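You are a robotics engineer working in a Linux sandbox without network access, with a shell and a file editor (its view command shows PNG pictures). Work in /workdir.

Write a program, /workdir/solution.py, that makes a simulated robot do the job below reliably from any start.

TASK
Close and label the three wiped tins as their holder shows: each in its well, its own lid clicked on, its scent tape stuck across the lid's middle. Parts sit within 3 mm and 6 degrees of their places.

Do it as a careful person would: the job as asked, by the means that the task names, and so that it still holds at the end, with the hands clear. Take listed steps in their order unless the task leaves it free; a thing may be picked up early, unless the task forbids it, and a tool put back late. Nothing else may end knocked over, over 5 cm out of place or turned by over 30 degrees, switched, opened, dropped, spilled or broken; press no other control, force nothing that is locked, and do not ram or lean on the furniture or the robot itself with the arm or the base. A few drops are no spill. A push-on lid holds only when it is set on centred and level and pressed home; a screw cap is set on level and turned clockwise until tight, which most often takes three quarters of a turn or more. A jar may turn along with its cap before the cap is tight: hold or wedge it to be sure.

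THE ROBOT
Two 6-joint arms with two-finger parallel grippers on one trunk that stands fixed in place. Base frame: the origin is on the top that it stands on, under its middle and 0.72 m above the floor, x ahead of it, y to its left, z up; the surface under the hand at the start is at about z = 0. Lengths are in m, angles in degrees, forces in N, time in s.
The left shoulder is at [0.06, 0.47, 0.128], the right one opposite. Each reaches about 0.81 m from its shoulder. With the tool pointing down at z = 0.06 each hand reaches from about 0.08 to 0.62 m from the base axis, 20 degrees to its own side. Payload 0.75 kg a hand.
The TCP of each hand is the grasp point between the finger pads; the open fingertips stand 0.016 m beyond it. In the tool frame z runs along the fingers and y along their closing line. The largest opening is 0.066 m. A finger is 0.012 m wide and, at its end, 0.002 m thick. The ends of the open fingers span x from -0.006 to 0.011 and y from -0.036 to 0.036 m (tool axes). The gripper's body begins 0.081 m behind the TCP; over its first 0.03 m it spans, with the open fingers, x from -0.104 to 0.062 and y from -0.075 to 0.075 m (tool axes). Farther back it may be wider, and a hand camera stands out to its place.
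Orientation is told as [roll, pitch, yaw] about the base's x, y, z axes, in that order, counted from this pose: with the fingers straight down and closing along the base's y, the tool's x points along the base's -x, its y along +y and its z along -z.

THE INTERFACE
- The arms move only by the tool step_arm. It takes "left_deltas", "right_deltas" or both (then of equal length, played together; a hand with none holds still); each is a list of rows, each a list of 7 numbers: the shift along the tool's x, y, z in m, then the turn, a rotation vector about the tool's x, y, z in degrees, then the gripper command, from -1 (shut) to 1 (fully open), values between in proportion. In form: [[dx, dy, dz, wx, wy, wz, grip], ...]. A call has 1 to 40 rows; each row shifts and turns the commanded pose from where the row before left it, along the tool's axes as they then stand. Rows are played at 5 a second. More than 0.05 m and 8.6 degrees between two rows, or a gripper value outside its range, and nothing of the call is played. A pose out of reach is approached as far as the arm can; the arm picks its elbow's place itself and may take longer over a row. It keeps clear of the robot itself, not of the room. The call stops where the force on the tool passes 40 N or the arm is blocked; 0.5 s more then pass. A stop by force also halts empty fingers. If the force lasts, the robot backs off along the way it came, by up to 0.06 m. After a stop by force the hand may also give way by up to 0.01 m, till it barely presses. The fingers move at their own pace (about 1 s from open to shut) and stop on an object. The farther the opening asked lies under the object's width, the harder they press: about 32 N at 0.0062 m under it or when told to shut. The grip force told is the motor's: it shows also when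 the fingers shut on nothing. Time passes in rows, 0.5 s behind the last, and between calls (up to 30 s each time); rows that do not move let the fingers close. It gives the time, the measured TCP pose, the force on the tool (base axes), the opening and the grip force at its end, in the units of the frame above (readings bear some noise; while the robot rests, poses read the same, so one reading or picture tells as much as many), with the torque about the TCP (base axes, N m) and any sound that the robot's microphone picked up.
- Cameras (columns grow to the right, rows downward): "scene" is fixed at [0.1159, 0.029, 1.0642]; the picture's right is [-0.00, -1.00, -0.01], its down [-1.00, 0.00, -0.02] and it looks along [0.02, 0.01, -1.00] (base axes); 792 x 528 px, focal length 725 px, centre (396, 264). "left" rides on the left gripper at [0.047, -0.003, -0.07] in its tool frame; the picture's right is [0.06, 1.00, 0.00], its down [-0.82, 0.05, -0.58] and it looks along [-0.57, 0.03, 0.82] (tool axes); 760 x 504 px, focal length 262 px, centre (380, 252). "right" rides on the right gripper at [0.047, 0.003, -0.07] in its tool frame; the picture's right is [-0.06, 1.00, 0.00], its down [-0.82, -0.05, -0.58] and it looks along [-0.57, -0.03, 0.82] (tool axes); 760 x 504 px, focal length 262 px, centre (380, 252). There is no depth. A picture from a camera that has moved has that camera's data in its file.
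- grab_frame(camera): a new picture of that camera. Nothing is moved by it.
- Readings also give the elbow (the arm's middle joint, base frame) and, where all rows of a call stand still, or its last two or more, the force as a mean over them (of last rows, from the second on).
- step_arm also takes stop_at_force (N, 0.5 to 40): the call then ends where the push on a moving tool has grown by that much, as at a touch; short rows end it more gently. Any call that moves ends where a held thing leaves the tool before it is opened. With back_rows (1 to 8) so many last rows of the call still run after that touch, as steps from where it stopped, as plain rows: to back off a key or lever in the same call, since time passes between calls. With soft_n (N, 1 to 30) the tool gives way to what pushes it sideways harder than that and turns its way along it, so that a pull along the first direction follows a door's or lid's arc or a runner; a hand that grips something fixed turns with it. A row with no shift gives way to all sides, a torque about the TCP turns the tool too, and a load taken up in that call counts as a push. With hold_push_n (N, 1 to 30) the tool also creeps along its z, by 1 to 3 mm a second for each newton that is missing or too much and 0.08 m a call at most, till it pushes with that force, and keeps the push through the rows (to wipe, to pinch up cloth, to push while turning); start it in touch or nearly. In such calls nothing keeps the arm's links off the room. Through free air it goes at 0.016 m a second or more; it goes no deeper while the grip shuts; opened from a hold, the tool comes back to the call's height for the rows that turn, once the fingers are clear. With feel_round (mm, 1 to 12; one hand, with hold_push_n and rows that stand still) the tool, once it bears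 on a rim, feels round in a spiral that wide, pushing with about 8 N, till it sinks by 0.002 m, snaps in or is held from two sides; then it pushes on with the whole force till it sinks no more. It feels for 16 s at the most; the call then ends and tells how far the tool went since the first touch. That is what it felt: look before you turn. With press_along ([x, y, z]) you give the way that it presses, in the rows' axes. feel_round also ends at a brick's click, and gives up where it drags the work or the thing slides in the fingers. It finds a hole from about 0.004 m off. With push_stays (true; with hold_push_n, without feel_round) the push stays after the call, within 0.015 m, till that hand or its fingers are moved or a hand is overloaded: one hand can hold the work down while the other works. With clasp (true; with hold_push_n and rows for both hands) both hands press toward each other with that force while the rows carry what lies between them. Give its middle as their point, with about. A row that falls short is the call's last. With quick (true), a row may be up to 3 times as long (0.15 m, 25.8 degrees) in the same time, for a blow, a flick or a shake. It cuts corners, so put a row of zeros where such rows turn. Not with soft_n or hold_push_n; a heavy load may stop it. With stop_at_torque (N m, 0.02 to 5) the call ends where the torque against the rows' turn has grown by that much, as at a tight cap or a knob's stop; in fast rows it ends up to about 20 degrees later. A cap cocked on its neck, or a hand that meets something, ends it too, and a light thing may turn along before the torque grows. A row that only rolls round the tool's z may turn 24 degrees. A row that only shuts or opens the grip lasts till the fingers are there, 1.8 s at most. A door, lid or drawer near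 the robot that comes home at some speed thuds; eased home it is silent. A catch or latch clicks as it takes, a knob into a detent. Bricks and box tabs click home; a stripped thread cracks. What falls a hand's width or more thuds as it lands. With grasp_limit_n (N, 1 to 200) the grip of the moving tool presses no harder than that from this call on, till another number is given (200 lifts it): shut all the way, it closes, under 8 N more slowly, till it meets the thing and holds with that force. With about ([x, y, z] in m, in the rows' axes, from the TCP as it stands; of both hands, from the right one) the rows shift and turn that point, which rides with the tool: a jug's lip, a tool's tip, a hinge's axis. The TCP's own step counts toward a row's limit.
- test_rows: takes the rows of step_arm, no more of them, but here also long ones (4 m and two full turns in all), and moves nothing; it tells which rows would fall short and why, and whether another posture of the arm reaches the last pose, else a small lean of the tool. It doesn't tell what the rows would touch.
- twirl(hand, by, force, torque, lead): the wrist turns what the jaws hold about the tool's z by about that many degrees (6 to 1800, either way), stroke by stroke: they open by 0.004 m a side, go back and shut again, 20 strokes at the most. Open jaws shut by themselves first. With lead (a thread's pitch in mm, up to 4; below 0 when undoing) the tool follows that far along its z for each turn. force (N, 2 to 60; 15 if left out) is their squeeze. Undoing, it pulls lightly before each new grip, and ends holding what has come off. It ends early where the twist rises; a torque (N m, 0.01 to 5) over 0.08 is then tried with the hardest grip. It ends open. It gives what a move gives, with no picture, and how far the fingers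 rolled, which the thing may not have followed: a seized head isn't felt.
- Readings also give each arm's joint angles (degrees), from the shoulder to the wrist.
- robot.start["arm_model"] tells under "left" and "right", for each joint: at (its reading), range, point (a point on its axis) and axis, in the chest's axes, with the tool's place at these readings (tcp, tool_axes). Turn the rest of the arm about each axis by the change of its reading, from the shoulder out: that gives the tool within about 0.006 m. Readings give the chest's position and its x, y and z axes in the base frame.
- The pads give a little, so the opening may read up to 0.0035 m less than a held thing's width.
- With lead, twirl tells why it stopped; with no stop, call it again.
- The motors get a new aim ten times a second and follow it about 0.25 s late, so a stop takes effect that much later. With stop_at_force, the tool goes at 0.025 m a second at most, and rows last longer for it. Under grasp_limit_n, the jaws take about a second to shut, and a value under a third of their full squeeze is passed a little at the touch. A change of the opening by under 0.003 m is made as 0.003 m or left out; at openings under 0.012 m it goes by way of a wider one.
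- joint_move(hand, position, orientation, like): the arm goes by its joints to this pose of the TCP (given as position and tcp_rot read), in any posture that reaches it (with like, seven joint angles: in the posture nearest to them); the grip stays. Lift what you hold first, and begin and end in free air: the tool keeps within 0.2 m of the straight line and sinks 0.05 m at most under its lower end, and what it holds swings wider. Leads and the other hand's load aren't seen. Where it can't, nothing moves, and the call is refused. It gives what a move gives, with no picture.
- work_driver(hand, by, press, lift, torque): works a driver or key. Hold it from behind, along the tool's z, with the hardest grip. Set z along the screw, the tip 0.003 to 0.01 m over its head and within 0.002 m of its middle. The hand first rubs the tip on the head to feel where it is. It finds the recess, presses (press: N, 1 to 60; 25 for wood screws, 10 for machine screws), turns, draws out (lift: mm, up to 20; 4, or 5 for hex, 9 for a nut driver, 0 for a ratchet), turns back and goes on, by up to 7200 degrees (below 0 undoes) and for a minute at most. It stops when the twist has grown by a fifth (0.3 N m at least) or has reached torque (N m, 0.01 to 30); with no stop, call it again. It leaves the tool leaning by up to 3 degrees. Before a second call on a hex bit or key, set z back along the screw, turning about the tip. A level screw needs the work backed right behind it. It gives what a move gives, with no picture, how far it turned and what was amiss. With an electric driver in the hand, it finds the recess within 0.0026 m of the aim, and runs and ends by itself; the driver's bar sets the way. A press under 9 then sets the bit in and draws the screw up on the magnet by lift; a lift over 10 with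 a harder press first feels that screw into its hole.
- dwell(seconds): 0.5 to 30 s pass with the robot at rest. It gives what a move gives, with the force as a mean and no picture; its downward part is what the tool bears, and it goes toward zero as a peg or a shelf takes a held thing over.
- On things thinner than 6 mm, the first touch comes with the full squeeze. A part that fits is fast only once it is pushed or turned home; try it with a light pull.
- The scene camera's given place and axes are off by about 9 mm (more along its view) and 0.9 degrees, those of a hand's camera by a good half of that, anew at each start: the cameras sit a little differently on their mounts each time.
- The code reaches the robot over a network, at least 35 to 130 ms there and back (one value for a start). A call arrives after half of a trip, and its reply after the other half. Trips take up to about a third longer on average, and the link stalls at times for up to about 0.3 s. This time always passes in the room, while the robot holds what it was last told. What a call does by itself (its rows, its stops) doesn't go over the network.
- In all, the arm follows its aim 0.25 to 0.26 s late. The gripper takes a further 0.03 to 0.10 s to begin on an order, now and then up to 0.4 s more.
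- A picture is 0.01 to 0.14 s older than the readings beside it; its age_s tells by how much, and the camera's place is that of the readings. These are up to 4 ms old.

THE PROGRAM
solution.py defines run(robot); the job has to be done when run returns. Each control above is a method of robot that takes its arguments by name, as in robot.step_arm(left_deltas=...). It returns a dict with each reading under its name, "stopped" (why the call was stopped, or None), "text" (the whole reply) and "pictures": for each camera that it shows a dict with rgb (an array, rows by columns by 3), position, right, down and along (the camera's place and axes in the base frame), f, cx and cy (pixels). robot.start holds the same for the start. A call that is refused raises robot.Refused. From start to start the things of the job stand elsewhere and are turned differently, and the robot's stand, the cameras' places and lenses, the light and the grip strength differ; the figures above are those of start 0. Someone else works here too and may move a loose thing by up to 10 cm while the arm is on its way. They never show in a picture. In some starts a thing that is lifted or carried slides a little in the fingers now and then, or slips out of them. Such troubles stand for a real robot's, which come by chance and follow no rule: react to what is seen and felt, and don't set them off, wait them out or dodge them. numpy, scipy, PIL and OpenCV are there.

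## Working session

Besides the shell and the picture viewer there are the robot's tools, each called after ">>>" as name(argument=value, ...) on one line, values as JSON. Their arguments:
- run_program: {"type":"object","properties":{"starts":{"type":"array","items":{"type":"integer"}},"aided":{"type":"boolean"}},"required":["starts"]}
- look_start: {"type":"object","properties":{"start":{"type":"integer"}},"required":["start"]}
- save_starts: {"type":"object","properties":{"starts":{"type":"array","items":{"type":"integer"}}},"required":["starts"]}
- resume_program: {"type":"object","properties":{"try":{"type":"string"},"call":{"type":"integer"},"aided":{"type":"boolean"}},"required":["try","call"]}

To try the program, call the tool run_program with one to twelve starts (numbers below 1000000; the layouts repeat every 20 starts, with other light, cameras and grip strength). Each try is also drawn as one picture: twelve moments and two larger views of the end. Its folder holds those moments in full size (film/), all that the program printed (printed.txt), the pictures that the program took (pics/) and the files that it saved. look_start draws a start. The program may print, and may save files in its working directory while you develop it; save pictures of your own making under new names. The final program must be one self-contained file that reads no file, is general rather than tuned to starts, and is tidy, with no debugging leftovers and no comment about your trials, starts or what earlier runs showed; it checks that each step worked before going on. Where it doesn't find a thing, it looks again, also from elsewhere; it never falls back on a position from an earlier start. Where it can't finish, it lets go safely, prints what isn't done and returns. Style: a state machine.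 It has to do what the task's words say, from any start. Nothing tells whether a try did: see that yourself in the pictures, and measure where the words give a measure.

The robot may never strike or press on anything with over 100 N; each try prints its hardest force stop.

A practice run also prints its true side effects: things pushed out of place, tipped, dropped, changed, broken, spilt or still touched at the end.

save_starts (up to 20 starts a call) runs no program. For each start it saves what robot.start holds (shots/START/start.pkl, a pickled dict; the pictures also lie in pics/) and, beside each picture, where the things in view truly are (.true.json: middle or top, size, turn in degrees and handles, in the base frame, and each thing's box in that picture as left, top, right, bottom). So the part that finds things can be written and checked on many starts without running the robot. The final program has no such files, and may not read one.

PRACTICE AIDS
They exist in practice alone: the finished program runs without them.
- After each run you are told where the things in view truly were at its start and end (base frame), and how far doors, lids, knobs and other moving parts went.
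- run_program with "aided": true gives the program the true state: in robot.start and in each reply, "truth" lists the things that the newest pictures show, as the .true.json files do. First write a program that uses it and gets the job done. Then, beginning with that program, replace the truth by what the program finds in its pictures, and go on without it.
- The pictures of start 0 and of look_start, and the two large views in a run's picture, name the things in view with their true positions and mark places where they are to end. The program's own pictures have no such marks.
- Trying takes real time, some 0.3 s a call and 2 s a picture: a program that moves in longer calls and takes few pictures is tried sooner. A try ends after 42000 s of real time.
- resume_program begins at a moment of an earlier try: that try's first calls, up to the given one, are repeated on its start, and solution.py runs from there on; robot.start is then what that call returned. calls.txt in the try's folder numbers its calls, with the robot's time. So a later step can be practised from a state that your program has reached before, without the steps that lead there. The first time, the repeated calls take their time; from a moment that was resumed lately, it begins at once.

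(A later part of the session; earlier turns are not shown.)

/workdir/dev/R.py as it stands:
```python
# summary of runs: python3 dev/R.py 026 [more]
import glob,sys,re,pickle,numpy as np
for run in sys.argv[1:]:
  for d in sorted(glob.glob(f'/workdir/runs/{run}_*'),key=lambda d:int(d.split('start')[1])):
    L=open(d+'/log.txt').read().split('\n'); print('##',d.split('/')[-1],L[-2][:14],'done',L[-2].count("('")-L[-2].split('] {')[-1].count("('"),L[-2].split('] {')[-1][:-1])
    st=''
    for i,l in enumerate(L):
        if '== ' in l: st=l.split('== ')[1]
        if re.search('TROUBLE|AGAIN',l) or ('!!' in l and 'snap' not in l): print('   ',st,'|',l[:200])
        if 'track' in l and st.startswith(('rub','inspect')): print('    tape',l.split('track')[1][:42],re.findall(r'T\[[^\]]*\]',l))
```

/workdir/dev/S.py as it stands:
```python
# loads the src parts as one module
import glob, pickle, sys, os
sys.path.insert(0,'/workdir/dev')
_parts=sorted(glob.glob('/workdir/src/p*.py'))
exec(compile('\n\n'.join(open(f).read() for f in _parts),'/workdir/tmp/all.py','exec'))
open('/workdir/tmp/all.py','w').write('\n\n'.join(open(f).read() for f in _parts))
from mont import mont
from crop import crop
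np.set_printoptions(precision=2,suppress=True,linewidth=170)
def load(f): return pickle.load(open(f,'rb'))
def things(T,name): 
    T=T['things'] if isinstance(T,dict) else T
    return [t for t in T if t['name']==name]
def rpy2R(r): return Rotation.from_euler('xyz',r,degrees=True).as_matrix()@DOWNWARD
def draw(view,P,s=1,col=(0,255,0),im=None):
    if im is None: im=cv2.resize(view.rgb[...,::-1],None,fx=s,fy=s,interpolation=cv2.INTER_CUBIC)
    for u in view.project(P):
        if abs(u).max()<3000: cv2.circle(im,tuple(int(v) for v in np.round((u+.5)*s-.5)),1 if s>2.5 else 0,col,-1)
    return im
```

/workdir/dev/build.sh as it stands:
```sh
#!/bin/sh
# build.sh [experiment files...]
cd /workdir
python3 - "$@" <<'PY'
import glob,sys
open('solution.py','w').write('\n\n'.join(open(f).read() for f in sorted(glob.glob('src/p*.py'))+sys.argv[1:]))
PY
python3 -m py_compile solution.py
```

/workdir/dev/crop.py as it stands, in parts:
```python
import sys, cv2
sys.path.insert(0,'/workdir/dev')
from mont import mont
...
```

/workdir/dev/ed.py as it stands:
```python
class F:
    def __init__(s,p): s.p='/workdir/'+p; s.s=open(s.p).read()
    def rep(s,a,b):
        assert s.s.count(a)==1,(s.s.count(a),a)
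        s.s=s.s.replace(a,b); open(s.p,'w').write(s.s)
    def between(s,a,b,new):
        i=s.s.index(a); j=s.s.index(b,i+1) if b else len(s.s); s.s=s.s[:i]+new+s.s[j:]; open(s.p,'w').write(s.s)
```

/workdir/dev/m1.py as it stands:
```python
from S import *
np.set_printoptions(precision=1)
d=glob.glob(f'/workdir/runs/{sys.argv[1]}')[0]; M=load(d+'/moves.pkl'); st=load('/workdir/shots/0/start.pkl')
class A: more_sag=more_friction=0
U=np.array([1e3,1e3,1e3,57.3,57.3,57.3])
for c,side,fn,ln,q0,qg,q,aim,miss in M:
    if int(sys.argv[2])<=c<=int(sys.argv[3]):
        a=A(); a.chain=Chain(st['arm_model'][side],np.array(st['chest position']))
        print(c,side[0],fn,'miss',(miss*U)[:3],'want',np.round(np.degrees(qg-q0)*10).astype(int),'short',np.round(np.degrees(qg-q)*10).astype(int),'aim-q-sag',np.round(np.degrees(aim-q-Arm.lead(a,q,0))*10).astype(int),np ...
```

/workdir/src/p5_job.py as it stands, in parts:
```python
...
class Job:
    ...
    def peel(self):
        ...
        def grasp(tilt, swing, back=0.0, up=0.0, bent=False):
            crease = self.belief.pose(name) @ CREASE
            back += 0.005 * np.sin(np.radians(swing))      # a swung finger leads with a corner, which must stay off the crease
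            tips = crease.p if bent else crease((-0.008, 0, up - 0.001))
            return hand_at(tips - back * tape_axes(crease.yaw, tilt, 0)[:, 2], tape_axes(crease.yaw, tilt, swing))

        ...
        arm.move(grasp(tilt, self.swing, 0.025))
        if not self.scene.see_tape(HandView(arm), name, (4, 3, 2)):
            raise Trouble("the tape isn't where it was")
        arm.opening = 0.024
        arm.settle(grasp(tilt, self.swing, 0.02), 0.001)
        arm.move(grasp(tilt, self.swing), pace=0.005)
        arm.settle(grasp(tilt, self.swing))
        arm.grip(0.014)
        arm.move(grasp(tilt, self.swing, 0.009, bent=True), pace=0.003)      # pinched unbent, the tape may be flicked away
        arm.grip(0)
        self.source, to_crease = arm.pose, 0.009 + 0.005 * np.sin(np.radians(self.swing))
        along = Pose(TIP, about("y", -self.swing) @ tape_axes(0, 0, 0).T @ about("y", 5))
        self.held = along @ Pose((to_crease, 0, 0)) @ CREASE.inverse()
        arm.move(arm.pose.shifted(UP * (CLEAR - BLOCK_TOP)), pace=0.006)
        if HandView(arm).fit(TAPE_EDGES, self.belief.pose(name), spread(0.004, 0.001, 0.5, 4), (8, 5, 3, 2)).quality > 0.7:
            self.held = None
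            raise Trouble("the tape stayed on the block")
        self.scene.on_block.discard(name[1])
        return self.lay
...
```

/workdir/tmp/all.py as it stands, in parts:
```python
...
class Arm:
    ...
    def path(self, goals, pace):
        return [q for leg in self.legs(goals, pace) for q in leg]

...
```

```bash
cd /workdir && grep -v " view \|upd" runs/039_start7/log.txt | cut -c1-200; cd dev; python3 m1.py 039_start7 350 440 | grep "peel\|release"
```

```text
[344 0s] == peel ('tape', 1)
[349 450s]   plan (55, 0) awk 3.4
[351 455s]   tape ('tape', 1) True q 0.79 [0.33, 0.96, 0.39]
[353 457s]   tape ('tape', 1) True q 0.84 [0.31, 0.97, 0.38]
[364 470s]   grip right 0.014 0.014 0.0 [ 189.3 -120.8   68.8]
[366 473s]   grip right 0 0.0 31.0 [ 191.4 -120.2   79. ]
[368 476s] == lay ('tape', 1)
[369 476s]   plan (90, 52) awk 2.0
[372 484s]   round ('lid', 1) True q 0.59 0.66 90 [221.4  52.8  50.5] tilt 3.3 T[224.  54.  44.] z[0.038, 0.05] tilt0 yaw-114.0
[375 486s]   track [ 4.   1.2  1.3 -2.2 -0.4 -0. ] q 0.69 (array([221.9,  65.8,  80.2]), 57, 89) T[223.  67.  82.] z[0.062, 0.102] tilt56 yaw90.0 lid [221.7  53.1  50.1] T[224.  54.  44.] z[0.038, 0.0
[379 490s]   track [-0.6  0.3  0.8 -1.3 -0.4 -0.5] q 0.85 (array([222.4,  62.9,  80.6]), 57, 89) T[224.  63.  81.] z[0.061, 0.101] tilt57 yaw90.0 lid [221.7  53.1  50.1] T[224.  54.  44.] z[0.038, 0.0
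[379 490s] == lower ('tape', 1)
[381 492s]   bent h 20.0 guess [-0.6  1.3  0. ] shift [-0.3  0.6  0. ]
[383 494s]   bent h 16.0 guess [-0.3  0.6  0. ] shift [0.3 0.3 0. ]
[385 495s]   bent h 14.0 guess [-0.1  0.   0. ] shift [ 0.3 -0.6  0. ]
[387 497s]   bent h 11.8 guess [-0.1 -0.1  0. ] shift [-0.6  0.   0. ]
[389 499s]   bent h 6.4 guess [-0.4 -1.2  0. ] shift [ 0.3 -0.   0. ]
[392 502s]   peek lower T[224.  58.  57.] z[0.05, 0.064] tilt6 yaw85.0 T[224.  54.  44.] z[0.038, 0.05] tilt1 yaw-116.0 T[224.  54.  29.] z[0.01, 0.049] tilt1 yaw-147.0
[392 502s] == pin ('tape', 1)
[393 504s]   grip left 0 0.0 26.5 [220.6  81.3 106.8]
[396 509s] == release ('tape', 1)
[400 515s]   peek release T[223.  55.  50.] z[0.05, 0.05] tilt0 yaw83.0 T[223.  53.  44.] z[0.038, 0.05] tilt0 yaw-117.0 T[223.  53.  29.] z[0.01, 0.048] tilt0 yaw-148.0
[400 515s] == rub ('tape', 1)
[411 533s] == inspect ('tape', 1)
[414 536s]   track [ 1.7 -0.   0.2 -0.1 -0.  -6.6] q 0.66 (array([222.7,  55.2,  50.3]), 0, 83) T[225.  56.  50.] z[0.05, 0.05] tilt0 yaw84.0 lid [221.7  53.1  50.1] T[224.  55.  44.] z[0.038, 0.05] t
[414 536s] == peel ('tape', 2)
[419 543s]   plan (55, 0) awk 0.0
[421 548s]   tape ('tape', 2) True q 0.87 [0.27, 0.43, 0.96]
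[423 549s]   tape ('tape', 2) True q 0.85 [0.28, 0.43, 0.96]
[434 562s]   grip right 0.014 0.014 0.0 [ 186.1 -169.1   68.8]
[436 565s]   grip right 0 0.0 31.4 [ 188.4 -168.6   79. ]
[438 568s] == lay ('tape', 2)
[439 568s]   plan (90, 52) awk 0.4
[442 577s]   round ('lid', 2) True q 0.39 0.55 90 [221.6 -27.9  49.7] tilt 8.0 T[224. -26.  44.] z[0.038, 0.05] tilt0 yaw-147.0
[445 579s]   track [ 3.5 -1.1  1.3 -2.3 -0.5  0. ] q 0.84 (array([223.2, -16.8,  80.2]), 57, 90) T[224. -15.  82.] z[0.062, 0.102] tilt56 yaw92.0 lid [221.7 -27.6  50.1] T[224. -26.  44.] z[0.038, 0.0
[448 581s]   track [-0.9  0.6  0.7 -0.8  0.2  0.4] q 0.95 (array([221.9, -18.2,  81. ]), 57, 90) T[224. -17.  82.] z[0.062, 0.102] tilt57 yaw93.0 lid [221.7 -27.6  50.1] T[224. -26.  44.] z[0.038, 0.0
[448 581s] == lower ('tape', 2)
[450 584s]   bent h 19.3 guess [-0.9 -0.8  0. ] shift [ 0.  -0.3  0. ]
[452 585s]   bent h 15.7 guess [0.8 1.7 0. ] shift [-0.3  0.6  0. ]
[454 587s]   bent h 14.4 guess [-0.5 -0.3  0. ] shift [ 0.3 -0.3  0. ]
[456 589s]   bent h 10.6 guess [0.1 0.1 0. ] shift [ 0.3 -0.   0. ]
[458 590s]   bent h 8.1 guess [0.1 0.7 0. ] shift [0. 0. 0.]
[461 593s]   peek lower T[223. -23.  57.] z[0.05, 0.064] tilt6 yaw89.0 T[224. -26.  44.] z[0.038, 0.051] tilt1 yaw-146.0 T[224. -26.  29.] z[0.01, 0.049] tilt1 yaw-145.0
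[461 593s] == pin ('tape', 2)
[462 596s]   grip left 0 0.0 25.6 [217.    2.  106.7]
[465 600s] == release ('tape', 2)
[469 606s]   peek release T[222. -26.  50.] z[0.05, 0.05] tilt0 yaw91.0 T[223. -27.  44.] z[0.038, 0.05] tilt0 yaw-145.0 T[223. -27.  29.] z[0.01, 0.048] tilt0 yaw-144.0
[469 606s] == rub ('tape', 2)
[480 624s] == inspect ('tape', 2)
[483 626s]   track [ 0.4  1.   0.1 -0.1  0.   3.6] q 0.86 (array([220.9, -26.9,  50.2]), 0, 94) T[223. -25.  50.] z[0.05, 0.05] tilt0 yaw94.0 lid [221.7 -27.6  50.1] T[224. -26.  44.] z[0.038, 0.05] t
[483 626s] == finish ('tape', 2)
[488 641s] end [('lid', 0), ('lid', 1), ('lid', 2), ('tape', 0), ('tape', 1), ('tape', 2), ('tin', 0), ('tin', 1), ('tin', 2)] {}
352 r peel miss [ 0.7 -1.8 -0.4] want [  73   50   53 -157  -13  155] short [ 0 -2  5 -3 -1 -1] aim-q-sag [ 1  8  8 -4  0  4] [ 93  12 108 -40  69  25]
357 r peel miss [ 0.6 -1.5 -0.5] want [-17  11  19 -12 -34   6] short [ 0 -1  4 -3 -1 -1] aim-q-sag [-2  6 11 -6 -4  5] [ 91  13 110 -41  65  26]
365 r peel miss [1.5 0.7 0.3] want [ -5  -8  -9   4  10 -11] short [-1  1 -1 -4  0  3] aim-q-sag [ -4 -11  -2  -1   1   2] [ 91  12 110 -41  66  24]
367 r peel miss [ 2.  -0.4 -0.6] want [  0 -45 -54  18  80 -61] short [-1  2  1 -6  0  2] aim-q-sag [ -2 -10   0  -3   2   0] [ 91   7 104 -39  74  18]
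397 r release miss [-0.8 -0.4  0.8] want [  2   4 -14 -12   8  15] short [ 0 -2  2  7  0 -1] aim-q-sag [ 1  8  0  3  0 -2] [  70   21  101   23   23 -129]
398 r release miss [ 0.9 -0.5 -0.9] want [-14 -39  60  43 -13 -49] short [-3  1  0 10  3 -8] aim-q-sag [ -6 -10   6  14  -1 -13] [  69   17  107   27   21 -133]
399 r release miss [-1.6 -0.3 -0.8] want [-12 -76   2 -53  70  54] short [ 0 -1  4 11 -3 -6] aim-q-sag [ -3 -12   2   7  -3  -6] [  68    9  107   20   29 -127]
422 r peel miss [ 0.6 -2.2 -1.5] want [  86   51   66 -167  -28  194] short [ 0 -1  5 -2 -2  7] aim-q-sag [ 1  6 12 -6 -5  6] [ 95   2 121 -42  64  24]
427 r peel miss [0.4 0.  0.6] want [-21  16  16 -16 -37   6] short [-1 -1  0  0 -1 -3] aim-q-sag [-4  5 10 -6 -4  1] [ 92   4 124 -44  59  26]
435 r peel miss [ 0.5 -0.3 -0.6] want [ -5 -12  -7   7  10 -19] short [ 1  1  1 -3  0  6] aim-q-sag [ -4 -10   1  -4  -1   3] [ 91   2 123 -43  60  23]
437 r peel miss [0.2 0.4 0. ] want [  0 -52 -57  27  86 -72] short [ 1  2 -1 -1  2  2] aim-q-sag [-1 -9 -2 -2  1 -1] [ 91  -3 117 -40  69  16]
```

```bash
cd /workdir && cat > /tmp/e.py <<'E'
import sys; sys.path.insert(0,'/workdir/dev')
from ed import F
j=F('src/p5_job.py')
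j.rep('crease((-0.008, 0, up - 0.001))','crease((-0.007, 0, up - 0.0015))')
j.rep('self.swing, 0.009, bent=True','self.swing, 0.0075, bent=True')
j.rep('arm.pose, 0.009 + 0.005','arm.pose, 0.0095 + 0.005')
E
python3 /tmp/e.py; dev/build.sh dev/dbg.py
```

```text
(no output)
```

View /workdir/runs/038_start15/film.png

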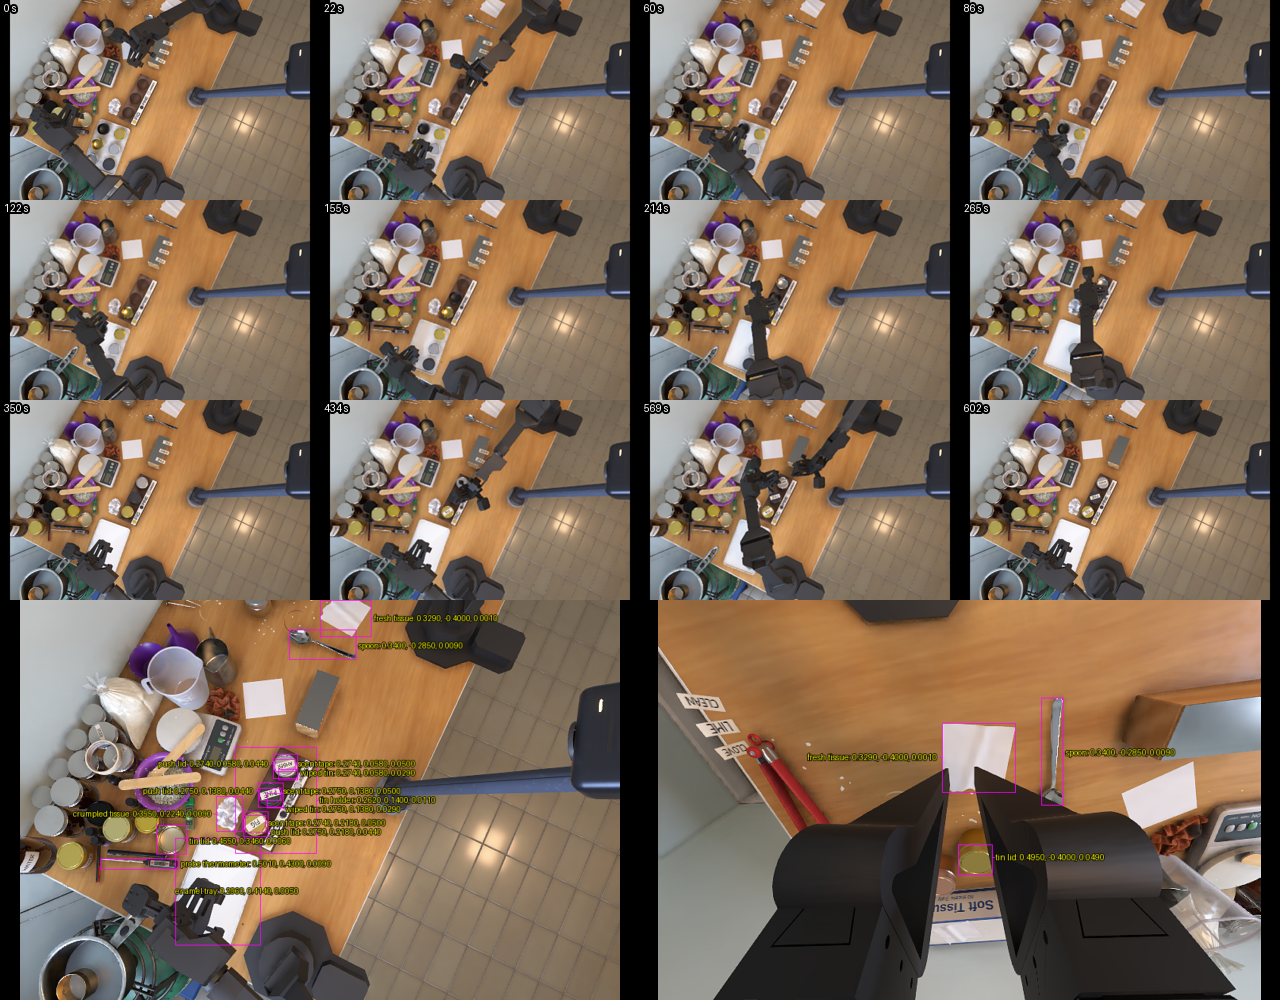

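>>> run_program(starts=[100,102,103,104,105,109,117,118], aided=true)

```text
start 100: the program ran to its end; ended at 598 s after 486 calls; force stops 0; side effects: none; picture: runs/040_start100/film.png
truly, at the start (base frame, m): tin holder middle [0.263, 0.105, 0.011], turned -88.0 degrees; wiped tin middle [0.339, 0.393, 0.023], turned -86.0 degrees; scent tape middle [0.253, -0.18, 0.07], turned 5.0 degrees; wiped tin middle [0.344, 0.317, 0.023], turned -86.0 degrees; scent tape middle [0.249, -0.084, 0.07], turned -2.0 degrees; wiped tin middle [0.334, 0.469, 0.023], turned -86.0 degrees; scent tape middle [0.251, -0.132, 0.07], turned 3.0 degrees; push lid middle [0.264, 0.312, 0.01], turned -86.0 degrees; push lid middle [0.254, 0.464, 0.01], turned -86.0 degrees; push lid middle [0.259, 0.388, 0.01], turned -86.0 degrees; tape block middle [0.278, -0.131, 0.035], turned -88.0 degrees; paper tissue middle [0.415, -0.087, 0.0], its own corners [[0.343, -0.074, 0.0], [0.397, -0.158, 0.0], [0.487, -0.101, 0.0], [0.433, -0.017, 0.0]], 100% lying open; scale light button middle [0.462, 0.033, 0.024], slid to -0.0 (shut 0.0, open 0.001); scale tare button middle [0.46, 0.05, 0.024], slid to -0.0 (shut 0.0, open 0.001); scale power button middle [0.457, 0.067, 0.024], slid to -0.0 (shut 0.0, open 0.001); crumpled tissue middle [0.355, 0.224, 0.009], its own corners [[0.328, 0.26, 0.006], [0.334, 0.197, 0.0], [0.382, 0.194, 0.0], [0.376, 0.249, 0.001]], 61% lying open
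truly, at the end (base frame, m): tin holder middle [0.263, 0.105, 0.011], turned -88.0 degrees; wiped tin middle [0.273, 0.184, 0.029], turned -91.0 degrees; scent tape middle [0.273, 0.183, 0.05], turned 60.0 degrees; wiped tin middle [0.276, 0.105, 0.029], turned -129.0 degrees; scent tape middle [0.276, 0.105, 0.05], turned 44.0 degrees; wiped tin middle [0.279, 0.024, 0.029], turned -133.0 degrees; scent tape middle [0.279, 0.024, 0.05], turned 46.0 degrees; push lid middle [0.273, 0.184, 0.044], turned -107.0 degrees; push lid middle [0.276, 0.105, 0.044], turned -113.0 degrees; push lid middle [0.279, 0.024, 0.044], turned -132.0 degrees; enamel tray middle [0.298, 0.386, 0.005], turned -86.0 degrees; fresh tissue middle [0.329, -0.4, 0.001], its own corners [[0.28, -0.345, 0.001], [0.27, -0.444, 0.0], [0.373, -0.455, 0.0], [0.382, -0.356, 0.0]], 100% lying open; spoon middle [0.34, -0.285, 0.009], turned 6.0 degrees; probe thermometer middle [0.501, 0.43, 0.009], turned 22.0 degrees; tin lid middle [0.495, -0.4, 0.049], turned -50.0 degrees; crumpled tissue middle [0.355, 0.224, 0.009], its own corners [[0.328, 0.26, 0.006], [0.334, 0.197, 0.0], [0.382, 0.194, 0.0], [0.376, 0.249, 0.001]], 61% lying open
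truly, parts that move: scale light button slides from 0 (shut) to 1 (open) mm: -0 at the start, -0 to -0 on the way, -0 at the end; scale tare button slides from 0 (shut) to 1 (open) mm: -0 at the start, -0 to -0 on the way, -0 at the end; scale power button slides from 0 (shut) to 1 (open) mm: -0 at the start, -0 to -0 on the way, -0 at the end; lighter button slides from 0 (shut) to 4 (open) mm: -0 at the start, -0 to -0 on the way, -0 at the end; thermometer power button slides from 0 (shut) to 1 (open) mm: -0 at the start, -0 to -0 on the way, -0 at the end; thermometer hold button slides from 0 (shut) to 1 (open) mm: -0 at the start, -0 to -0 on the way, -0 at the end

start 102: the program ran to its end; ended at 584 s after 469 calls; force stops 0; side effects: none; picture: runs/040_start102/film.png
truly, at the start (base frame, m): tin holder middle [0.217, 0.053, 0.011], turned -89.0 degrees; wiped tin middle [0.287, 0.345, 0.023], turned -92.0 degrees; scent tape middle [0.2, -0.24, 0.07], turned 18.0 degrees; wiped tin middle [0.284, 0.269, 0.023], turned -92.0 degrees; scent tape middle [0.176, -0.147, 0.07], turned 11.0 degrees; wiped tin middle [0.289, 0.421, 0.023], turned -92.0 degrees; scent tape middle [0.188, -0.194, 0.07], turned 16.0 degrees; push lid middle [0.204, 0.272, 0.01], turned -92.0 degrees; push lid middle [0.209, 0.424, 0.01], turned -92.0 degrees; push lid middle [0.207, 0.348, 0.01], turned -92.0 degrees; wooden stick middle [0.486, 0.178, 0.046], turned -148.0 degrees; lighter middle [0.394, 0.218, 0.006], turned -60.0 degrees; lighter button middle [0.417, 0.19, 0.006], slid to -0.0 (shut 0.0, open 0.004); wooden stick middle [0.484, 0.103, 0.046], turned -108.0 degrees; plastic bowl middle [0.478, 0.176, 0.022], turned -90.0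 degrees; crumpled tissue middle [0.305, 0.174, 0.009], its own corners [[0.278, 0.21, 0.006], [0.284, 0.147, 0.0], [0.332, 0.144, 0.0], [0.326, 0.199, 0.001]], 61% lying open
truly, at the end (base frame, m): tin holder middle [0.218, 0.052, 0.011], turned -90.0 degrees; scent tape middle [0.23, 0.131, 0.05], turned 72.0 degrees; scent tape middle [0.231, 0.054, 0.05], turned 87.0 degrees; wiped tin middle [0.232, -0.029, 0.029], turned -150.0 degrees; scent tape middle [0.232, -0.029, 0.051], turned 40.0 degrees; push lid middle [0.23, 0.131, 0.044], turned -109.0 degrees; push lid middle [0.231, 0.051, 0.044], turned -131.0 degrees; push lid middle [0.232, -0.029, 0.045], turned -139.0 degrees; fresh tissue middle [0.279, -0.45, 0.001], its own corners [[0.231, -0.395, 0.001], [0.22, -0.494, 0.0], [0.323, -0.505, 0.0], [0.332, -0.405, 0.0]], 100% lying open; enamel tray middle [0.247, 0.347, 0.005], turned -92.0 degrees; spoon middle [0.29, -0.335, 0.009], turned 6.0 degrees; tin lid middle [0.445, -0.45, 0.049], turned -50.0 degrees; probe thermometer middle [0.451, 0.38, 0.009], turned 22.0 degrees; empty tin middle [0.445, -0.45, 0.027], turned -50.0 degrees; saucepan middle [0.38, 0.57, 0.065], turned -102.0 degrees; tin lid middle [0.404, 0.296, 0.006], turned -90.0 degrees
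truly, parts that move: lighter button slides from 0 (shut) to 4 (open) mm: -0 at the start, -0 to -0 on the way, -0 at the end; thermometer power button slides from 0 (shut) to 1 (open) mm: -0 at the start, -0 to -0 on the way, -0 at the end; scale power button slides from 0 (shut) to 1 (open) mm: -0 at the start, -0 to -0 on the way, -0 at the end; scale tare button slides from 0 (shut) to 1 (open) mm: -0 at the start, -0 to -0 on the way, -0 at the end; scale light button slides from 0 (shut) to 1 (open) mm: -0 at the start, -0 to -0 on the way, -0 at the end; thermometer hold button slides from 0 (shut) to 1 (open) mm: -0 at the start, -0 to -0 on the way, -0 at the end

start 103: the program ran to its end; ended at 747 s after 557 calls; force stops 0; side effects: none; picture: runs/040_start103/film.png
truly, at the start (base frame, m): tin holder middle [0.204, 0.037, 0.011], turned -92.0 degrees; wiped tin middle [0.288, 0.35, 0.023], turned -90.0 degrees; scent tape middle [0.205, -0.256, 0.07], turned 6.0 degrees; wiped tin middle [0.288, 0.274, 0.023], turned -90.0 degrees; scent tape middle [0.199, -0.16, 0.07], turned -1.0 degrees; wiped tin middle [0.288, 0.426, 0.023], turned -90.0 degrees; scent tape middle [0.202, -0.208, 0.07], turned 4.0 degrees; push lid middle [0.208, 0.274, 0.01], turned -90.0 degrees; push lid middle [0.208, 0.426, 0.01], turned -90.0 degrees; push lid middle [0.208, 0.35, 0.01], turned -90.0 degrees; paper tissue middle [0.365, -0.137, 0.0], its own corners [[0.293, -0.124, 0.0], [0.347, -0.208, 0.0], [0.436, -0.151, 0.0], [0.383, -0.067, 0.0]], 100% lying open; tape block middle [0.23, -0.207, 0.035], turned -87.0 degrees; steel pitcher middle [0.511, -0.169, 0.05], turned -55.0 degrees; crumpled tissue middle [0.305, 0.174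, 0.009], its own corners [[0.278, 0.21, 0.006], [0.284, 0.147, 0.0], [0.332, 0.144, 0.0], [0.326, 0.199, 0.001]], 61% lying open; wooden stick middle [0.484, 0.103, 0.046], turned -108.0 degrees; wooden stick middle [0.486, 0.178, 0.046], turned -148.0 degrees
truly, at the end (base frame, m): tin holder middle [0.205, 0.035, 0.011], turned -92.0 degrees; wiped tin middle [0.221, 0.114, 0.029], turned -108.0 degrees; scent tape middle [0.221, 0.114, 0.05], turned 74.0 degrees; wiped tin middle [0.217, 0.034, 0.029], turned -143.0 degrees; scent tape middle [0.218, 0.034, 0.05], turned 58.0 degrees; wiped tin middle [0.214, -0.046, 0.029], turned -145.0 degrees; scent tape middle [0.214, -0.046, 0.05], turned 46.0 degrees; push lid middle [0.221, 0.114, 0.044], turned -110.0 degrees; push lid middle [0.217, 0.034, 0.044], turned -129.0 degrees; push lid middle [0.214, -0.046, 0.044], turned -138.0 degrees; fresh tissue middle [0.279, -0.45, 0.001], its own corners [[0.23, -0.395, 0.001], [0.22, -0.494, 0.0], [0.323, -0.505, 0.0], [0.332, -0.406, 0.0]], 100% lying open; enamel tray middle [0.248, 0.347, 0.005], turned -90.0 degrees; spoon middle [0.29, -0.335, 0.009], turned 6.0 degrees; tin lid middle [0.445, -0.45, 0.049], turned -50.0 degrees; probe thermometer middle [0.451, 0.38, 0.009], turned 22.0 degrees; tape block middle [0.233, -0.206, 0.035], turned -87.0 degrees
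truly, parts that move: scale power button slides from 0 (shut) to 1 (open) mm: -0 at the start, -0 to -0 on the way, -0 at the end; scale tare button slides from 0 (shut) to 1 (open) mm: -0 at the start, -0 to -0 on the way, -0 at the end; scale light button slides from 0 (shut) to 1 (open) mm: -0 at the start, -0 to -0 on the way, -0 at the end; lighter button slides from 0 (shut) to 4 (open) mm: -0 at the start, -0 to -0 on the way, -0 at the end; thermometer power button slides from 0 (shut) to 1 (open) mm: -0 at the start, -0 to -0 on the way, -0 at the end; thermometer hold button slides from 0 (shut) to 1 (open) mm: -0 at the start, -0 to -0 on the way, -0 at the end
lay: the tape isn't made out in the fingers

start 104: the program ran to its end; ended at 628 s after 504 calls; force stops 0; side effects: none; picture: runs/040_start104/film.png
truly, at the start (base frame, m): tin holder middle [0.214, 0.055, 0.011], turned -88.0 degrees; wiped tin middle [0.281, 0.34, 0.023], turned -93.0 degrees; scent tape middle [0.2, -0.232, 0.07], turned 8.0 degrees; wiped tin middle [0.276, 0.264, 0.023], turned -93.0 degrees; scent tape middle [0.192, -0.136, 0.07], turned 1.0 degrees; wiped tin middle [0.285, 0.416, 0.023], turned -93.0 degrees; scent tape middle [0.196, -0.184, 0.07], turned 6.0 degrees; push lid middle [0.196, 0.269, 0.01], turned -93.0 degrees; push lid middle [0.205, 0.421, 0.01], turned -93.0 degrees; push lid middle [0.201, 0.345, 0.01], turned -93.0 degrees; tape block middle [0.224, -0.182, 0.035], turned -85.0 degrees; paper tissue middle [0.365, -0.137, 0.0], its own corners [[0.293, -0.124, 0.0], [0.347, -0.208, 0.0], [0.436, -0.151, 0.0], [0.383, -0.067, 0.0]], 100% lying open; scale light button middle [0.412, -0.017, 0.024], slid to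 -0.0 (shut 0.0, open 0.001); rag middle [0.45, -0.075, 0.009], its own corners [[0.404, -0.042, 0.005], [0.423, -0.106, 0.001], [0.489, -0.109, 0.005], [0.488, -0.043, 0.006]], 56% lying open; steel pitcher middle [0.511, -0.169, 0.05], turned -55.0 degrees; scale tare button middle [0.41, 0.0, 0.024], slid to -0.0 (shut 0.0, open 0.001)
truly, at the end (base frame, m): tin holder middle [0.215, 0.053, 0.011], turned -88.0 degrees; wiped tin middle [0.225, 0.133, 0.029], turned -95.0 degrees; scent tape middle [0.226, 0.133, 0.05], turned 90.0 degrees; wiped tin middle [0.229, 0.053, 0.029], turned -143.0 degrees; scent tape middle [0.228, 0.052, 0.05], turned 91.0 degrees; wiped tin middle [0.231, -0.027, 0.029], turned -144.0 degrees; scent tape middle [0.23, -0.026, 0.05], turned 90.0 degrees; push lid middle [0.225, 0.133, 0.044], turned -110.0 degrees; push lid middle [0.229, 0.053, 0.044], turned -130.0 degrees; push lid middle [0.231, -0.027, 0.044], turned -146.0 degrees; fresh tissue middle [0.279, -0.45, 0.001], its own corners [[0.23, -0.395, 0.001], [0.22, -0.494, 0.0], [0.323, -0.505, 0.0], [0.332, -0.406, 0.0]], 100% lying open; enamel tray middle [0.239, 0.341, 0.005], turned -93.0 degrees; spoon middle [0.29, -0.335, 0.009], turned 6.0 degrees; tin lid middle [0.445, -0.45, 0.049], turned -50.0 degrees; probe thermometer middle [0.451, 0.38, 0.009], turned 22.0 degrees; empty tin middle [0.445, -0.45, 0.027], turned -50.0 degrees
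truly, parts that move: scale light button slides from 0 (shut) to 1 (open) mm: -0 at the start, -0 to -0 on the way, -0 at the end; scale tare button slides from 0 (shut) to 1 (open) mm: -0 at the start, -0 to -0 on the way, -0 at the end; scale power button slides from 0 (shut) to 1 (open) mm: -0 at the start, -0 to -0 on the way, -0 at the end; lighter button slides from 0 (shut) to 4 (open) mm: -0 at the start, -0 to -0 on the way, -0 at the end; thermometer power button slides from 0 (shut) to 1 (open) mm: -0 at the start, -0 to -0 on the way, -0 at the end; thermometer hold button slides from 0 (shut) to 1 (open) mm: -0 at the start, -0 to -0 on the way, -0 at the end

start 105: the program ran to its end; ended at 583 s after 454 calls; force stops 0; side effects: none; picture: runs/040_start105/film.png
truly, at the start (base frame, m): tin holder middle [0.259, 0.157, 0.011], turned -85.0 degrees; wiped tin middle [0.329, 0.463, 0.023], turned -89.0 degrees; scent tape middle [0.247, -0.128, 0.07], turned 17.0 degrees; wiped tin middle [0.331, 0.387, 0.023], turned -89.0 degrees; scent tape middle [0.224, -0.035, 0.07], turned 10.0 degrees; wiped tin middle [0.328, 0.539, 0.023], turned -89.0 degrees; scent tape middle [0.235, -0.081, 0.07], turned 15.0 degrees; push lid middle [0.251, 0.385, 0.01], turned -89.0 degrees; push lid middle [0.248, 0.537, 0.01], turned -89.0 degrees; push lid middle [0.249, 0.461, 0.01], turned -89.0 degrees; tape block middle [0.262, -0.074, 0.035], turned -76.0 degrees; paper tissue middle [0.415, -0.037, 0.0], its own corners [[0.343, -0.024, 0.0], [0.397, -0.108, 0.0], [0.487, -0.051, 0.0], [0.433, 0.033, 0.0]], 100% lying open; scale light button middle [0.462, 0.083, 0.024], slid to -0.0 (shut 0.0, open 0.001); scale tare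 button middle [0.46, 0.1, 0.024], slid to -0.0 (shut 0.0, open 0.001); crumpled tissue middle [0.355, 0.274, 0.009], its own corners [[0.328, 0.31, 0.006], [0.334, 0.247, 0.0], [0.382, 0.244, 0.0], [0.376, 0.299, 0.001]], 61% lying open; lighter middle [0.444, 0.318, 0.006], turned -60.0 degrees
truly, at the end (base frame, m): tin holder middle [0.259, 0.156, 0.011], turned -85.0 degrees; wiped tin middle [0.265, 0.235, 0.029], turned -97.0 degrees; scent tape middle [0.267, 0.235, 0.05], turned 55.0 degrees; scent tape middle [0.273, 0.156, 0.05], turned 56.0 degrees; wiped tin middle [0.279, 0.076, 0.029], turned -135.0 degrees; scent tape middle [0.28, 0.076, 0.05], turned 43.0 degrees; push lid middle [0.265, 0.235, 0.044], turned -109.0 degrees; push lid middle [0.271, 0.156, 0.044], turned -100.0 degrees; push lid middle [0.279, 0.076, 0.044], turned -134.0 degrees; enamel tray middle [0.289, 0.462, 0.005], turned -89.0 degrees; fresh tissue middle [0.329, -0.35, 0.001], its own corners [[0.28, -0.295, 0.001], [0.27, -0.394, 0.0], [0.373, -0.405, 0.0], [0.382, -0.306, 0.0]], 100% lying open; crumpled tissue middle [0.355, 0.274, 0.009], its own corners [[0.328, 0.31, 0.006], [0.334, 0.247, 0.0], [0.382, 0.244, 0.0], [0.376, 0.299, 0.001]], 61% lying open; probe thermometer middle [0.501, 0.48, 0.009], turned 22.0 degrees; tin lid middle [0.455, 0.396, 0.006], turned -90.0 degrees; lighter middle [0.444, 0.318, 0.006], turned -60.0 degrees; spoon middle [0.34, -0.235, 0.009], turned 6.0 degrees
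truly, parts that move: scale light button slides from 0 (shut) to 1 (open) mm: -0 at the start, -0 to -0 on the way, -0 at the end; scale tare button slides from 0 (shut) to 1 (open) mm: -0 at the start, -0 to -0 on the way, -0 at the end; lighter button slides from 0 (shut) to 4 (open) mm: -0 at the start, -0 to -0 on the way, -0 at the end; scale power button slides from 0 (shut) to 1 (open) mm: -0 at the start, -0 to -0 on the way, -0 at the end; thermometer power button slides from 0 (shut) to 1 (open) mm: -0 at the start, -0 to -0 on the way, -0 at the end; thermometer hold button slides from 0 (shut) to 1 (open) mm: -0 at the start, -0 to -0 on the way, -0 at the end

start 109: the program ran to its end; ended at 604 s after 463 calls; force stops 0; side effects: none; picture: runs/040_start109/film.png
truly, at the start (base frame, m): tin holder middle [0.205, 0.083, 0.011], turned -89.0 degrees; wiped tin middle [0.295, 0.417, 0.023], turned -91.0 degrees; scent tape middle [0.194, -0.197, 0.07], turned 10.0 degrees; wiped tin middle [0.294, 0.341, 0.023], turned -91.0 degrees; scent tape middle [0.183, -0.102, 0.07], turned 3.0 degrees; wiped tin middle [0.297, 0.493, 0.023], turned -91.0 degrees; scent tape middle [0.188, -0.15, 0.07], turned 8.0 degrees; push lid middle [0.214, 0.343, 0.01], turned -91.0 degrees; push lid middle [0.217, 0.495, 0.01], turned -91.0 degrees; push lid middle [0.215, 0.419, 0.01], turned -91.0 degrees; wooden stick middle [0.486, 0.228, 0.046], turned -148.0 degrees; crumpled tissue middle [0.305, 0.224, 0.009], its own corners [[0.278, 0.26, 0.006], [0.284, 0.197, 0.0], [0.332, 0.194, 0.0], [0.326, 0.249, 0.001]], 61% lying open; paper tissue middle [0.365, -0.087, 0.0], its own corners [[0.293, -0.074, 0.0], [0.347, -0.158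, 0.0], [0.437, -0.101, 0.0], [0.383, -0.017, 0.0]], 100% lying open; wooden stick middle [0.484, 0.153, 0.046], turned -108.0 degrees; lighter button middle [0.417, 0.24, 0.006], slid to -0.0 (shut 0.0, open 0.004); scale light button middle [0.412, 0.033, 0.024], slid to -0.0 (shut 0.0, open 0.001)
truly, at the end (base frame, m): tin holder middle [0.205, 0.083, 0.011], turned -89.0 degrees; wiped tin middle [0.216, 0.162, 0.029], turned -112.0 degrees; scent tape middle [0.216, 0.162, 0.05], turned 90.0 degrees; wiped tin middle [0.217, 0.083, 0.029], turned -141.0 degrees; scent tape middle [0.218, 0.084, 0.05], turned 89.0 degrees; wiped tin middle [0.219, 0.003, 0.029], turned -145.0 degrees; scent tape middle [0.22, 0.003, 0.05], turned 60.0 degrees; push lid middle [0.216, 0.162, 0.044], turned -109.0 degrees; push lid middle [0.217, 0.083, 0.044], turned 176.0 degrees; push lid middle [0.219, 0.003, 0.044], turned -146.0 degrees; enamel tray middle [0.255, 0.418, 0.005], turned -91.0 degrees; fresh tissue middle [0.279, -0.4, 0.001], its own corners [[0.23, -0.345, 0.001], [0.22, -0.444, 0.0], [0.323, -0.455, 0.0], [0.332, -0.356, 0.0]], 100% lying open; probe thermometer middle [0.451, 0.43, 0.009], turned 22.0 degrees; tin lid middle [0.445, -0.4, 0.049], turned -50.0 degrees; spoon middle [0.29, -0.285, 0.009], turned 6.0 degrees; tin lid middle [0.405, 0.346, 0.006], turned -90.0 degrees
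truly, parts that move: lighter button slides from 0 (shut) to 4 (open) mm: -0 at the start, -0 to -0 on the way, -0 at the end; scale light button slides from 0 (shut) to 1 (open) mm: -0 at the start, -0 to -0 on the way, -0 at the end; thermometer power button slides from 0 (shut) to 1 (open) mm: -0 at the start, -0 to -0 on the way, -0 at the end; scale tare button slides from 0 (shut) to 1 (open) mm: -0 at the start, -0 to -0 on the way, -0 at the end; scale power button slides from 0 (shut) to 1 (open) mm: -0 at the start, -0 to -0 on the way, -0 at the end; thermometer hold button slides from 0 (shut) to 1 (open) mm: -0 at the start, -0 to -0 on the way, -0 at the end

start 117: the program ran to its end; ended at 645 s after 522 calls; force stops 0; side effects: none; picture: runs/040_start117/film.png
truly, at the start (base frame, m): tin holder middle [0.214, 0.137, 0.011], turned -92.0 degrees; wiped tin middle [0.295, 0.44, 0.023], turned -89.0 degrees; scent tape middle [0.17, -0.129, 0.07], turned -2.0 degrees; wiped tin middle [0.296, 0.364, 0.023], turned -89.0 degrees; scent tape middle [0.179, -0.033, 0.07], turned -9.0 degrees; wiped tin middle [0.294, 0.516, 0.023], turned -89.0 degrees; scent tape middle [0.174, -0.081, 0.07], turned -4.0 degrees; push lid middle [0.216, 0.362, 0.01], turned -89.0 degrees; push lid middle [0.214, 0.514, 0.01], turned -89.0 degrees; push lid middle [0.215, 0.438, 0.01], turned -89.0 degrees; tape block middle [0.202, -0.084, 0.035], turned -95.0 degrees; paper tissue middle [0.365, -0.037, 0.0], its own corners [[0.293, -0.024, 0.0], [0.347, -0.108, 0.0], [0.437, -0.051, 0.0], [0.383, 0.033, 0.0]], 100% lying open; thermometer power button middle [0.381, 0.452, 0.018], slid to -0.0 (shut 0.0, open 0.001); tin lid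 middle [0.471, 0.379, 0.031], turned -88.0 degrees; tin lid middle [0.521, 0.425, 0.049], turned -96.0 degrees; scale light button middle [0.412, 0.083, 0.024], slid to -0.0 (shut 0.0, open 0.001)
truly, at the end (base frame, m): tin holder middle [0.215, 0.135, 0.011], turned -92.0 degrees; wiped tin middle [0.232, 0.214, 0.029], turned -98.0 degrees; scent tape middle [0.231, 0.213, 0.05], turned 90.0 degrees; wiped tin middle [0.229, 0.134, 0.029], turned -132.0 degrees; scent tape middle [0.23, 0.135, 0.05], turned 90.0 degrees; wiped tin middle [0.227, 0.055, 0.029], turned -139.0 degrees; scent tape middle [0.227, 0.056, 0.05], turned 91.0 degrees; push lid middle [0.232, 0.214, 0.044], turned -99.0 degrees; push lid middle [0.229, 0.134, 0.044], turned 164.0 degrees; push lid middle [0.227, 0.055, 0.044], turned -135.0 degrees; enamel tray middle [0.255, 0.439, 0.005], turned -89.0 degrees; fresh tissue middle [0.279, -0.35, 0.001], its own corners [[0.23, -0.295, 0.001], [0.22, -0.394, 0.0], [0.323, -0.405, 0.0], [0.332, -0.306, 0.0]], 100% lying open; crumpled tissue middle [0.305, 0.274, 0.009], its own corners [[0.278, 0.31, 0.006], [0.284, 0.247, 0.0], [0.332, 0.244, 0.0], [0.326, 0.299, 0.001]], 61% lying open; probe thermometer middle [0.451, 0.48, 0.009], turned 22.0 degrees; tin lid middle [0.405, 0.396, 0.006], turned -90.0 degrees; tin lid middle [0.445, -0.35, 0.049], turned -50.0 degrees
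truly, parts that move: thermometer power button slides from 0 (shut) to 1 (open) mm: -0 at the start, -0 to -0 on the way, -0 at the end; scale light button slides from 0 (shut) to 1 (open) mm: -0 at the start, -0 to -0 on the way, -0 at the end; scale tare button slides from 0 (shut) to 1 (open) mm: -0 at the start, -0 to -0 on the way, -0 at the end; scale power button slides from 0 (shut) to 1 (open) mm: -0 at the start, -0 to -0 on the way, -0 at the end; lighter button slides from 0 (shut) to 4 (open) mm: -0 at the start, -0 to -0 on the way, -0 at the end; thermometer hold button slides from 0 (shut) to 1 (open) mm: -0 at the start, -0 to -0 on the way, -0 at the end

start 118: the program ran to its end; ended at 450 s after 334 calls; force stops 0; side effects: none; picture: runs/040_start118/film.png
truly, at the start (base frame, m): tin holder middle [0.265, 0.175, 0.011], turned -92.0 degrees; wiped tin middle [0.338, 0.45, 0.023], turned -90.0 degrees; scent tape middle [0.223, -0.115, 0.07], turned -3.0 degrees; wiped tin middle [0.338, 0.374, 0.023], turned -90.0 degrees; scent tape middle [0.232, -0.019, 0.07], turned -10.0 degrees; wiped tin middle [0.338, 0.526, 0.023], turned -90.0 degrees; scent tape middle [0.228, -0.067, 0.07], turned -5.0 degrees; push lid middle [0.258, 0.374, 0.01], turned -90.0 degrees; push lid middle [0.258, 0.526, 0.01], turned -90.0 degrees; push lid middle [0.258, 0.45, 0.01], turned -90.0 degrees; tin lid middle [0.495, -0.35, 0.049], turned -50.0 degrees; tin lid middle [0.562, -0.425, 0.049], turned -10.0 degrees; marker pen middle [0.49, -0.56, 0.009], turned -15.0 degrees; empty tin middle [0.495, -0.35, 0.027], turned -50.0 degrees; tongs middle [0.415, -0.625, 0.015], turned 4.0 degrees; fresh tissue middle [0.329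, -0.35, 0.001], its own corners [[0.281, -0.295, 0.001], [0.27, -0.394, 0.0], [0.373, -0.405, 0.0], [0.382, -0.305, 0.0]], 100% lying open
truly, at the end (base frame, m): tin holder middle [0.265, 0.175, 0.011], turned -92.0 degrees; wiped tin middle [0.281, 0.255, 0.029], turned -90.0 degrees; scent tape middle [0.223, -0.115, 0.07], turned -1.0 degrees; wiped tin middle [0.279, 0.174, 0.029], turned -129.0 degrees; scent tape middle [0.232, -0.019, 0.07], turned -9.0 degrees; wiped tin middle [0.275, 0.093, 0.029], turned -135.0 degrees; scent tape middle [0.228, -0.067, 0.07], turned -4.0 degrees; push lid middle [0.281, 0.255, 0.044], turned -88.0 degrees; push lid middle [0.279, 0.174, 0.044], turned -99.0 degrees; push lid middle [0.275, 0.093, 0.044], turned -135.0 degrees; enamel tray middle [0.298, 0.45, 0.005], turned -90.0 degrees; fresh tissue middle [0.329, -0.35, 0.001], its own corners [[0.281, -0.295, 0.001], [0.27, -0.394, 0.0], [0.373, -0.405, 0.0], [0.382, -0.305, 0.0]], 100% lying open; crumpled tissue middle [0.355, 0.274, 0.009], its own corners [[0.328, 0.311, 0.006], [0.334, 0.247, 0.0], [0.382, 0.244, 0.0], [0.376, 0.299, 0.001]], 61% lying open; probe thermometer middle [0.501, 0.48, 0.009], turned 22.0 degrees; tin lid middle [0.454, 0.396, 0.006], turned -90.0 degrees; tin lid middle [0.495, -0.35, 0.049], turned -50.0 degrees
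truly, parts that move: scale power button slides from 0 (shut) to 1 (open) mm: -0 at the start, -0 to -0 on the way, -0 at the end; scale tare button slides from 0 (shut) to 1 (open) mm: -0 at the start, -0 to -0 on the way, -0 at the end; scale light button slides from 0 (shut) to 1 (open) mm: -0 at the start, -0 to -0 on the way, -0 at the end; lighter button slides from 0 (shut) to 4 (open) mm: -0 at the start, -0 to -0 on the way, -0 at the end; thermometer power button slides from 0 (shut) to 1 (open) mm: -0 at the start, -0 to -0 on the way, -0 at the end; thermometer hold button slides from 0 (shut) to 1 (open) mm: -0 at the start, -0 to -0 on the way, -0 at the end
lay: the right hand finds no way to its work
lay: the right hand finds no way to its work
lay: the right hand finds no way to its work
lay: the right hand finds no way to its work
lay: the right hand finds no way to its work
Not done: the tin for well 1 isn't labelled.
Not done: the tin for well 2 isn't labelled.
Not done: the tin for well 3 isn't labelled.
```

```bash
cd /workdir && python3 dev/R.py 040 | cut -c1-170; for d in runs/040_*; do grep -A14 "grip right 0 " $d/log.txt | grep -B12 -m3 "XXXX" ; awk '/== peel/{p=1} p&&/plan/{printf "%s %s ",$4,$5; p=0} /grip right 0 /{g=1} g&&/track/{print substr($0,index($0,"track"),44); g=0}' $d/log.txt; done
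```

```text
## 040_start100 [486 598s] end done 9 
    tape  [-0.  -0.8  0.1 -0.1 -0.  -0.6] q 0.77 (a ['T[273. 184.  50.]', 'T[273. 184.  44.]']
    tape  [ 0.4  0.3  0.1 -0.1  0.  -0.3] q 0.52 (a ['T[276. 105.  50.]', 'T[276. 105.  44.]']
    tape  [ 0.4 -0.2  0.1 -0.1 -0.   0.4] q 0.82 (a ['T[279.  24.  50.]', 'T[279.  24.  44.]']
## 040_start102 [469 584s] end done 9 
    tape  [ 0.7 -0.5  0.2 -0.1 -0.  -3.2] q 0.82 (a ['T[230. 131.  50.]', 'T[230. 131.  44.]']
    tape  [ 2.9  0.4  0.1 -0.1  0.  -2.9] q 0.68 (a ['T[231.  54.  50.]', 'T[231.  51.  44.]']
    tape  [ 1.4 -0.3  0.2 -0.1 -0.  -5.3] q 0.87 (a ['T[232. -29.  51.]', 'T[232. -29.  45.]']
## 040_start103 [557 747s] end done 9 ('tape', 2): 1
    tape  [ 0.5 -0.6  0.1 -0.1 -0.  -0.5] q 0.82 (a ['T[221. 114.  50.]', 'T[221. 114.  44.]']
    tape  [ 0.6 -0.1  0.1 -0.1  0.  -0.7] q 0.60 (a ['T[218.  34.  50.]', 'T[217.  34.  44.]']
    lay ('tape', 2) | [494 642s] TROUBLE lay the tape isn't made out in the fingers
    tape  [ 0.2  0.3  0.1 -0.1 -0.   1.7] q 0.87 (a ['T[214. -46.  50.]', 'T[214. -46.  44.]']
## 040_start104 [504 628s] end done 9 
    tape  [ 0.6 -0.1  0.2 -0.1 -0.   0.2] q 0.86 (a ['T[226. 133.  50.]', 'T[225. 133.  44.]']
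    tape  [-0.9  0.8  0.2 -0.1  0.   0.5] q 0.65 (a ['T[228.  52.  50.]', 'T[229.  53.  44.]']
    tape  [ 1.   1.1  0.2 -0.1 -0.   0.3] q 0.91 (a ['T[230. -26.  50.]', 'T[231. -27.  44.]']
## 040_start105 [454 582s] end done 9 
    tape  [ 0.7 -1.6  0.1 -0.2 -0.  -3.7] q 0.85 (a ['T[267. 235.  50.]', 'T[265. 236.  44.]']
    tape  [ 0.6 -1.3  0.2 -0.2 -0.  -3.1] q 0.74 (a ['T[273. 156.  50.]', 'T[271. 156.  44.]']
    tape  [ 0.5 -0.7  0.1 -0.1  0.  -1.9] q 0.89 (a ['T[280.  76.  50.]', 'T[279.  76.  44.]']
## 040_start109 [463 604s] end done 9 
    tape  [ 0.1  0.3  0.1 -0.1  0.   0.5] q 0.82 (a ['T[216. 162.  50.]', 'T[216. 162.  44.]']
    tape  [ 0.7 -0.4  0.1 -0.1 -0.  -0.4] q 0.70 (a ['T[218.  84.  50.]', 'T[217.  83.  44.]']
    tape  [ 0.4 -0.5  0.1 -0.1  0.   0.2] q 0.83 (a ['T[220.   3.  50.]', 'T[219.   3.  44.]']
## 040_start117 [522 645s] end done 9 
    tape  [-0.3  0.1  0.  -0.  -0.  -0.3] q 0.93 (a ['T[231. 213.  50.]', 'T[232. 214.  44.]']
    tape  [ 1.5 -0.7  0.1 -0.1 -0.  -0.4] q 0.97 (a ['T[230. 135.  50.]', 'T[229. 134.  44.]']
    tape  [ 0.9 -0.7  0.1 -0.  -0.   0.4] q 0.95 (a ['T[227.  56.  50.]', 'T[227.  55.  44.]']
## 040_start118 [334 450s] end done 6 ('tape', 0): 5, ('tape', 1): 5, ('tape', 2): 5
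    lay ('tape', 0) | [294 380s] TROUBLE lay the right hand finds no way to its work
    lay ('tape', 0) | [301 393s] TROUBLE lay the right hand finds no way to its work
    lay ('tape', 0) | [308 404s] TROUBLE lay the right hand finds no way to its work
    lay ('tape', 0) | [315 415s] TROUBLE lay the right hand finds no way to its work
    lay ('tape', 0) | [322 426s] TROUBLE lay the right hand finds no way to its work
(35, 0) track [-1.3  2.4  1.  -1.9 -0.1  0.3] q 0.63
(55, 0) track [-2.   2.8  0.8 -1.3 -0.3 -0.1] q 0.61
(35, 0) track [-3.2  2.1  1.  -2.  -0.5 -0.2] q 0.66
(35, 0) track [ 1.2  1.1  1.2 -1.7  0.5  0.2] q 0.83
(55, 0) track [ 2.4 -0.4  1.2 -1.8 -0.3 -0.5] q 0.70
(35, 0) track [ 3.4  1.6  1.1 -1.8 -0.4 -0.9] q 0.73
(35, 0) track [ 2.9  1.4  1.5 -1.8 -0.6 -0.6] q 0.74
(35, 0) track [ 1.4  2.1  1.  -1.7 -0.1 -2.7] q 0.56
(35, 0) track None q 0.38 None T[219. -42.  79.] z[0
(35, 0) track [ 4.3  3.4  1.8 -1.9 -0.   0.6] q 0.83
(55, 0) track [ 1.8 -1.9  1.4 -2.  -0.1 -0.2] q 0.74
(35, 0) track [ 1.5  0.2  1.6 -1.6  0.4 -3.2] q 0.80
(35, 0) track [-3.   1.9  0.5 -1.4  0.6 -0.3] q 0.89
(55, 0) track [-0.8  0.6  0.9 -1.9 -0.1 -0.5] q 0.82
(45, 0) track [-1.1  0.8  0.7 -2.1  0.   2.2] q 0.84
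(35, 0) track [ 1.6  0.6  0.9 -1.6  0.4 -1.6] q 0.87
(55, 0) track [ 0.8 -0.6  1.1 -2.1  0.3 -2. ] q 0.81
(55, 0) track [ 0.9  0.5  1.  -1.9 -0.7 -0.9] q 0.73
(55, 0) track [ 0.3  1.7  0.9 -1.3  0.3 -0.2] q 0.93
(55, 15) track [ 3.9  0.8  1.4 -2.   0.7 -1.9] q 0.83
(55, 0) track [ 0.8  1.7  1.3 -1.9  0.3 -0. ] q 0.84
(55, 0) 
```

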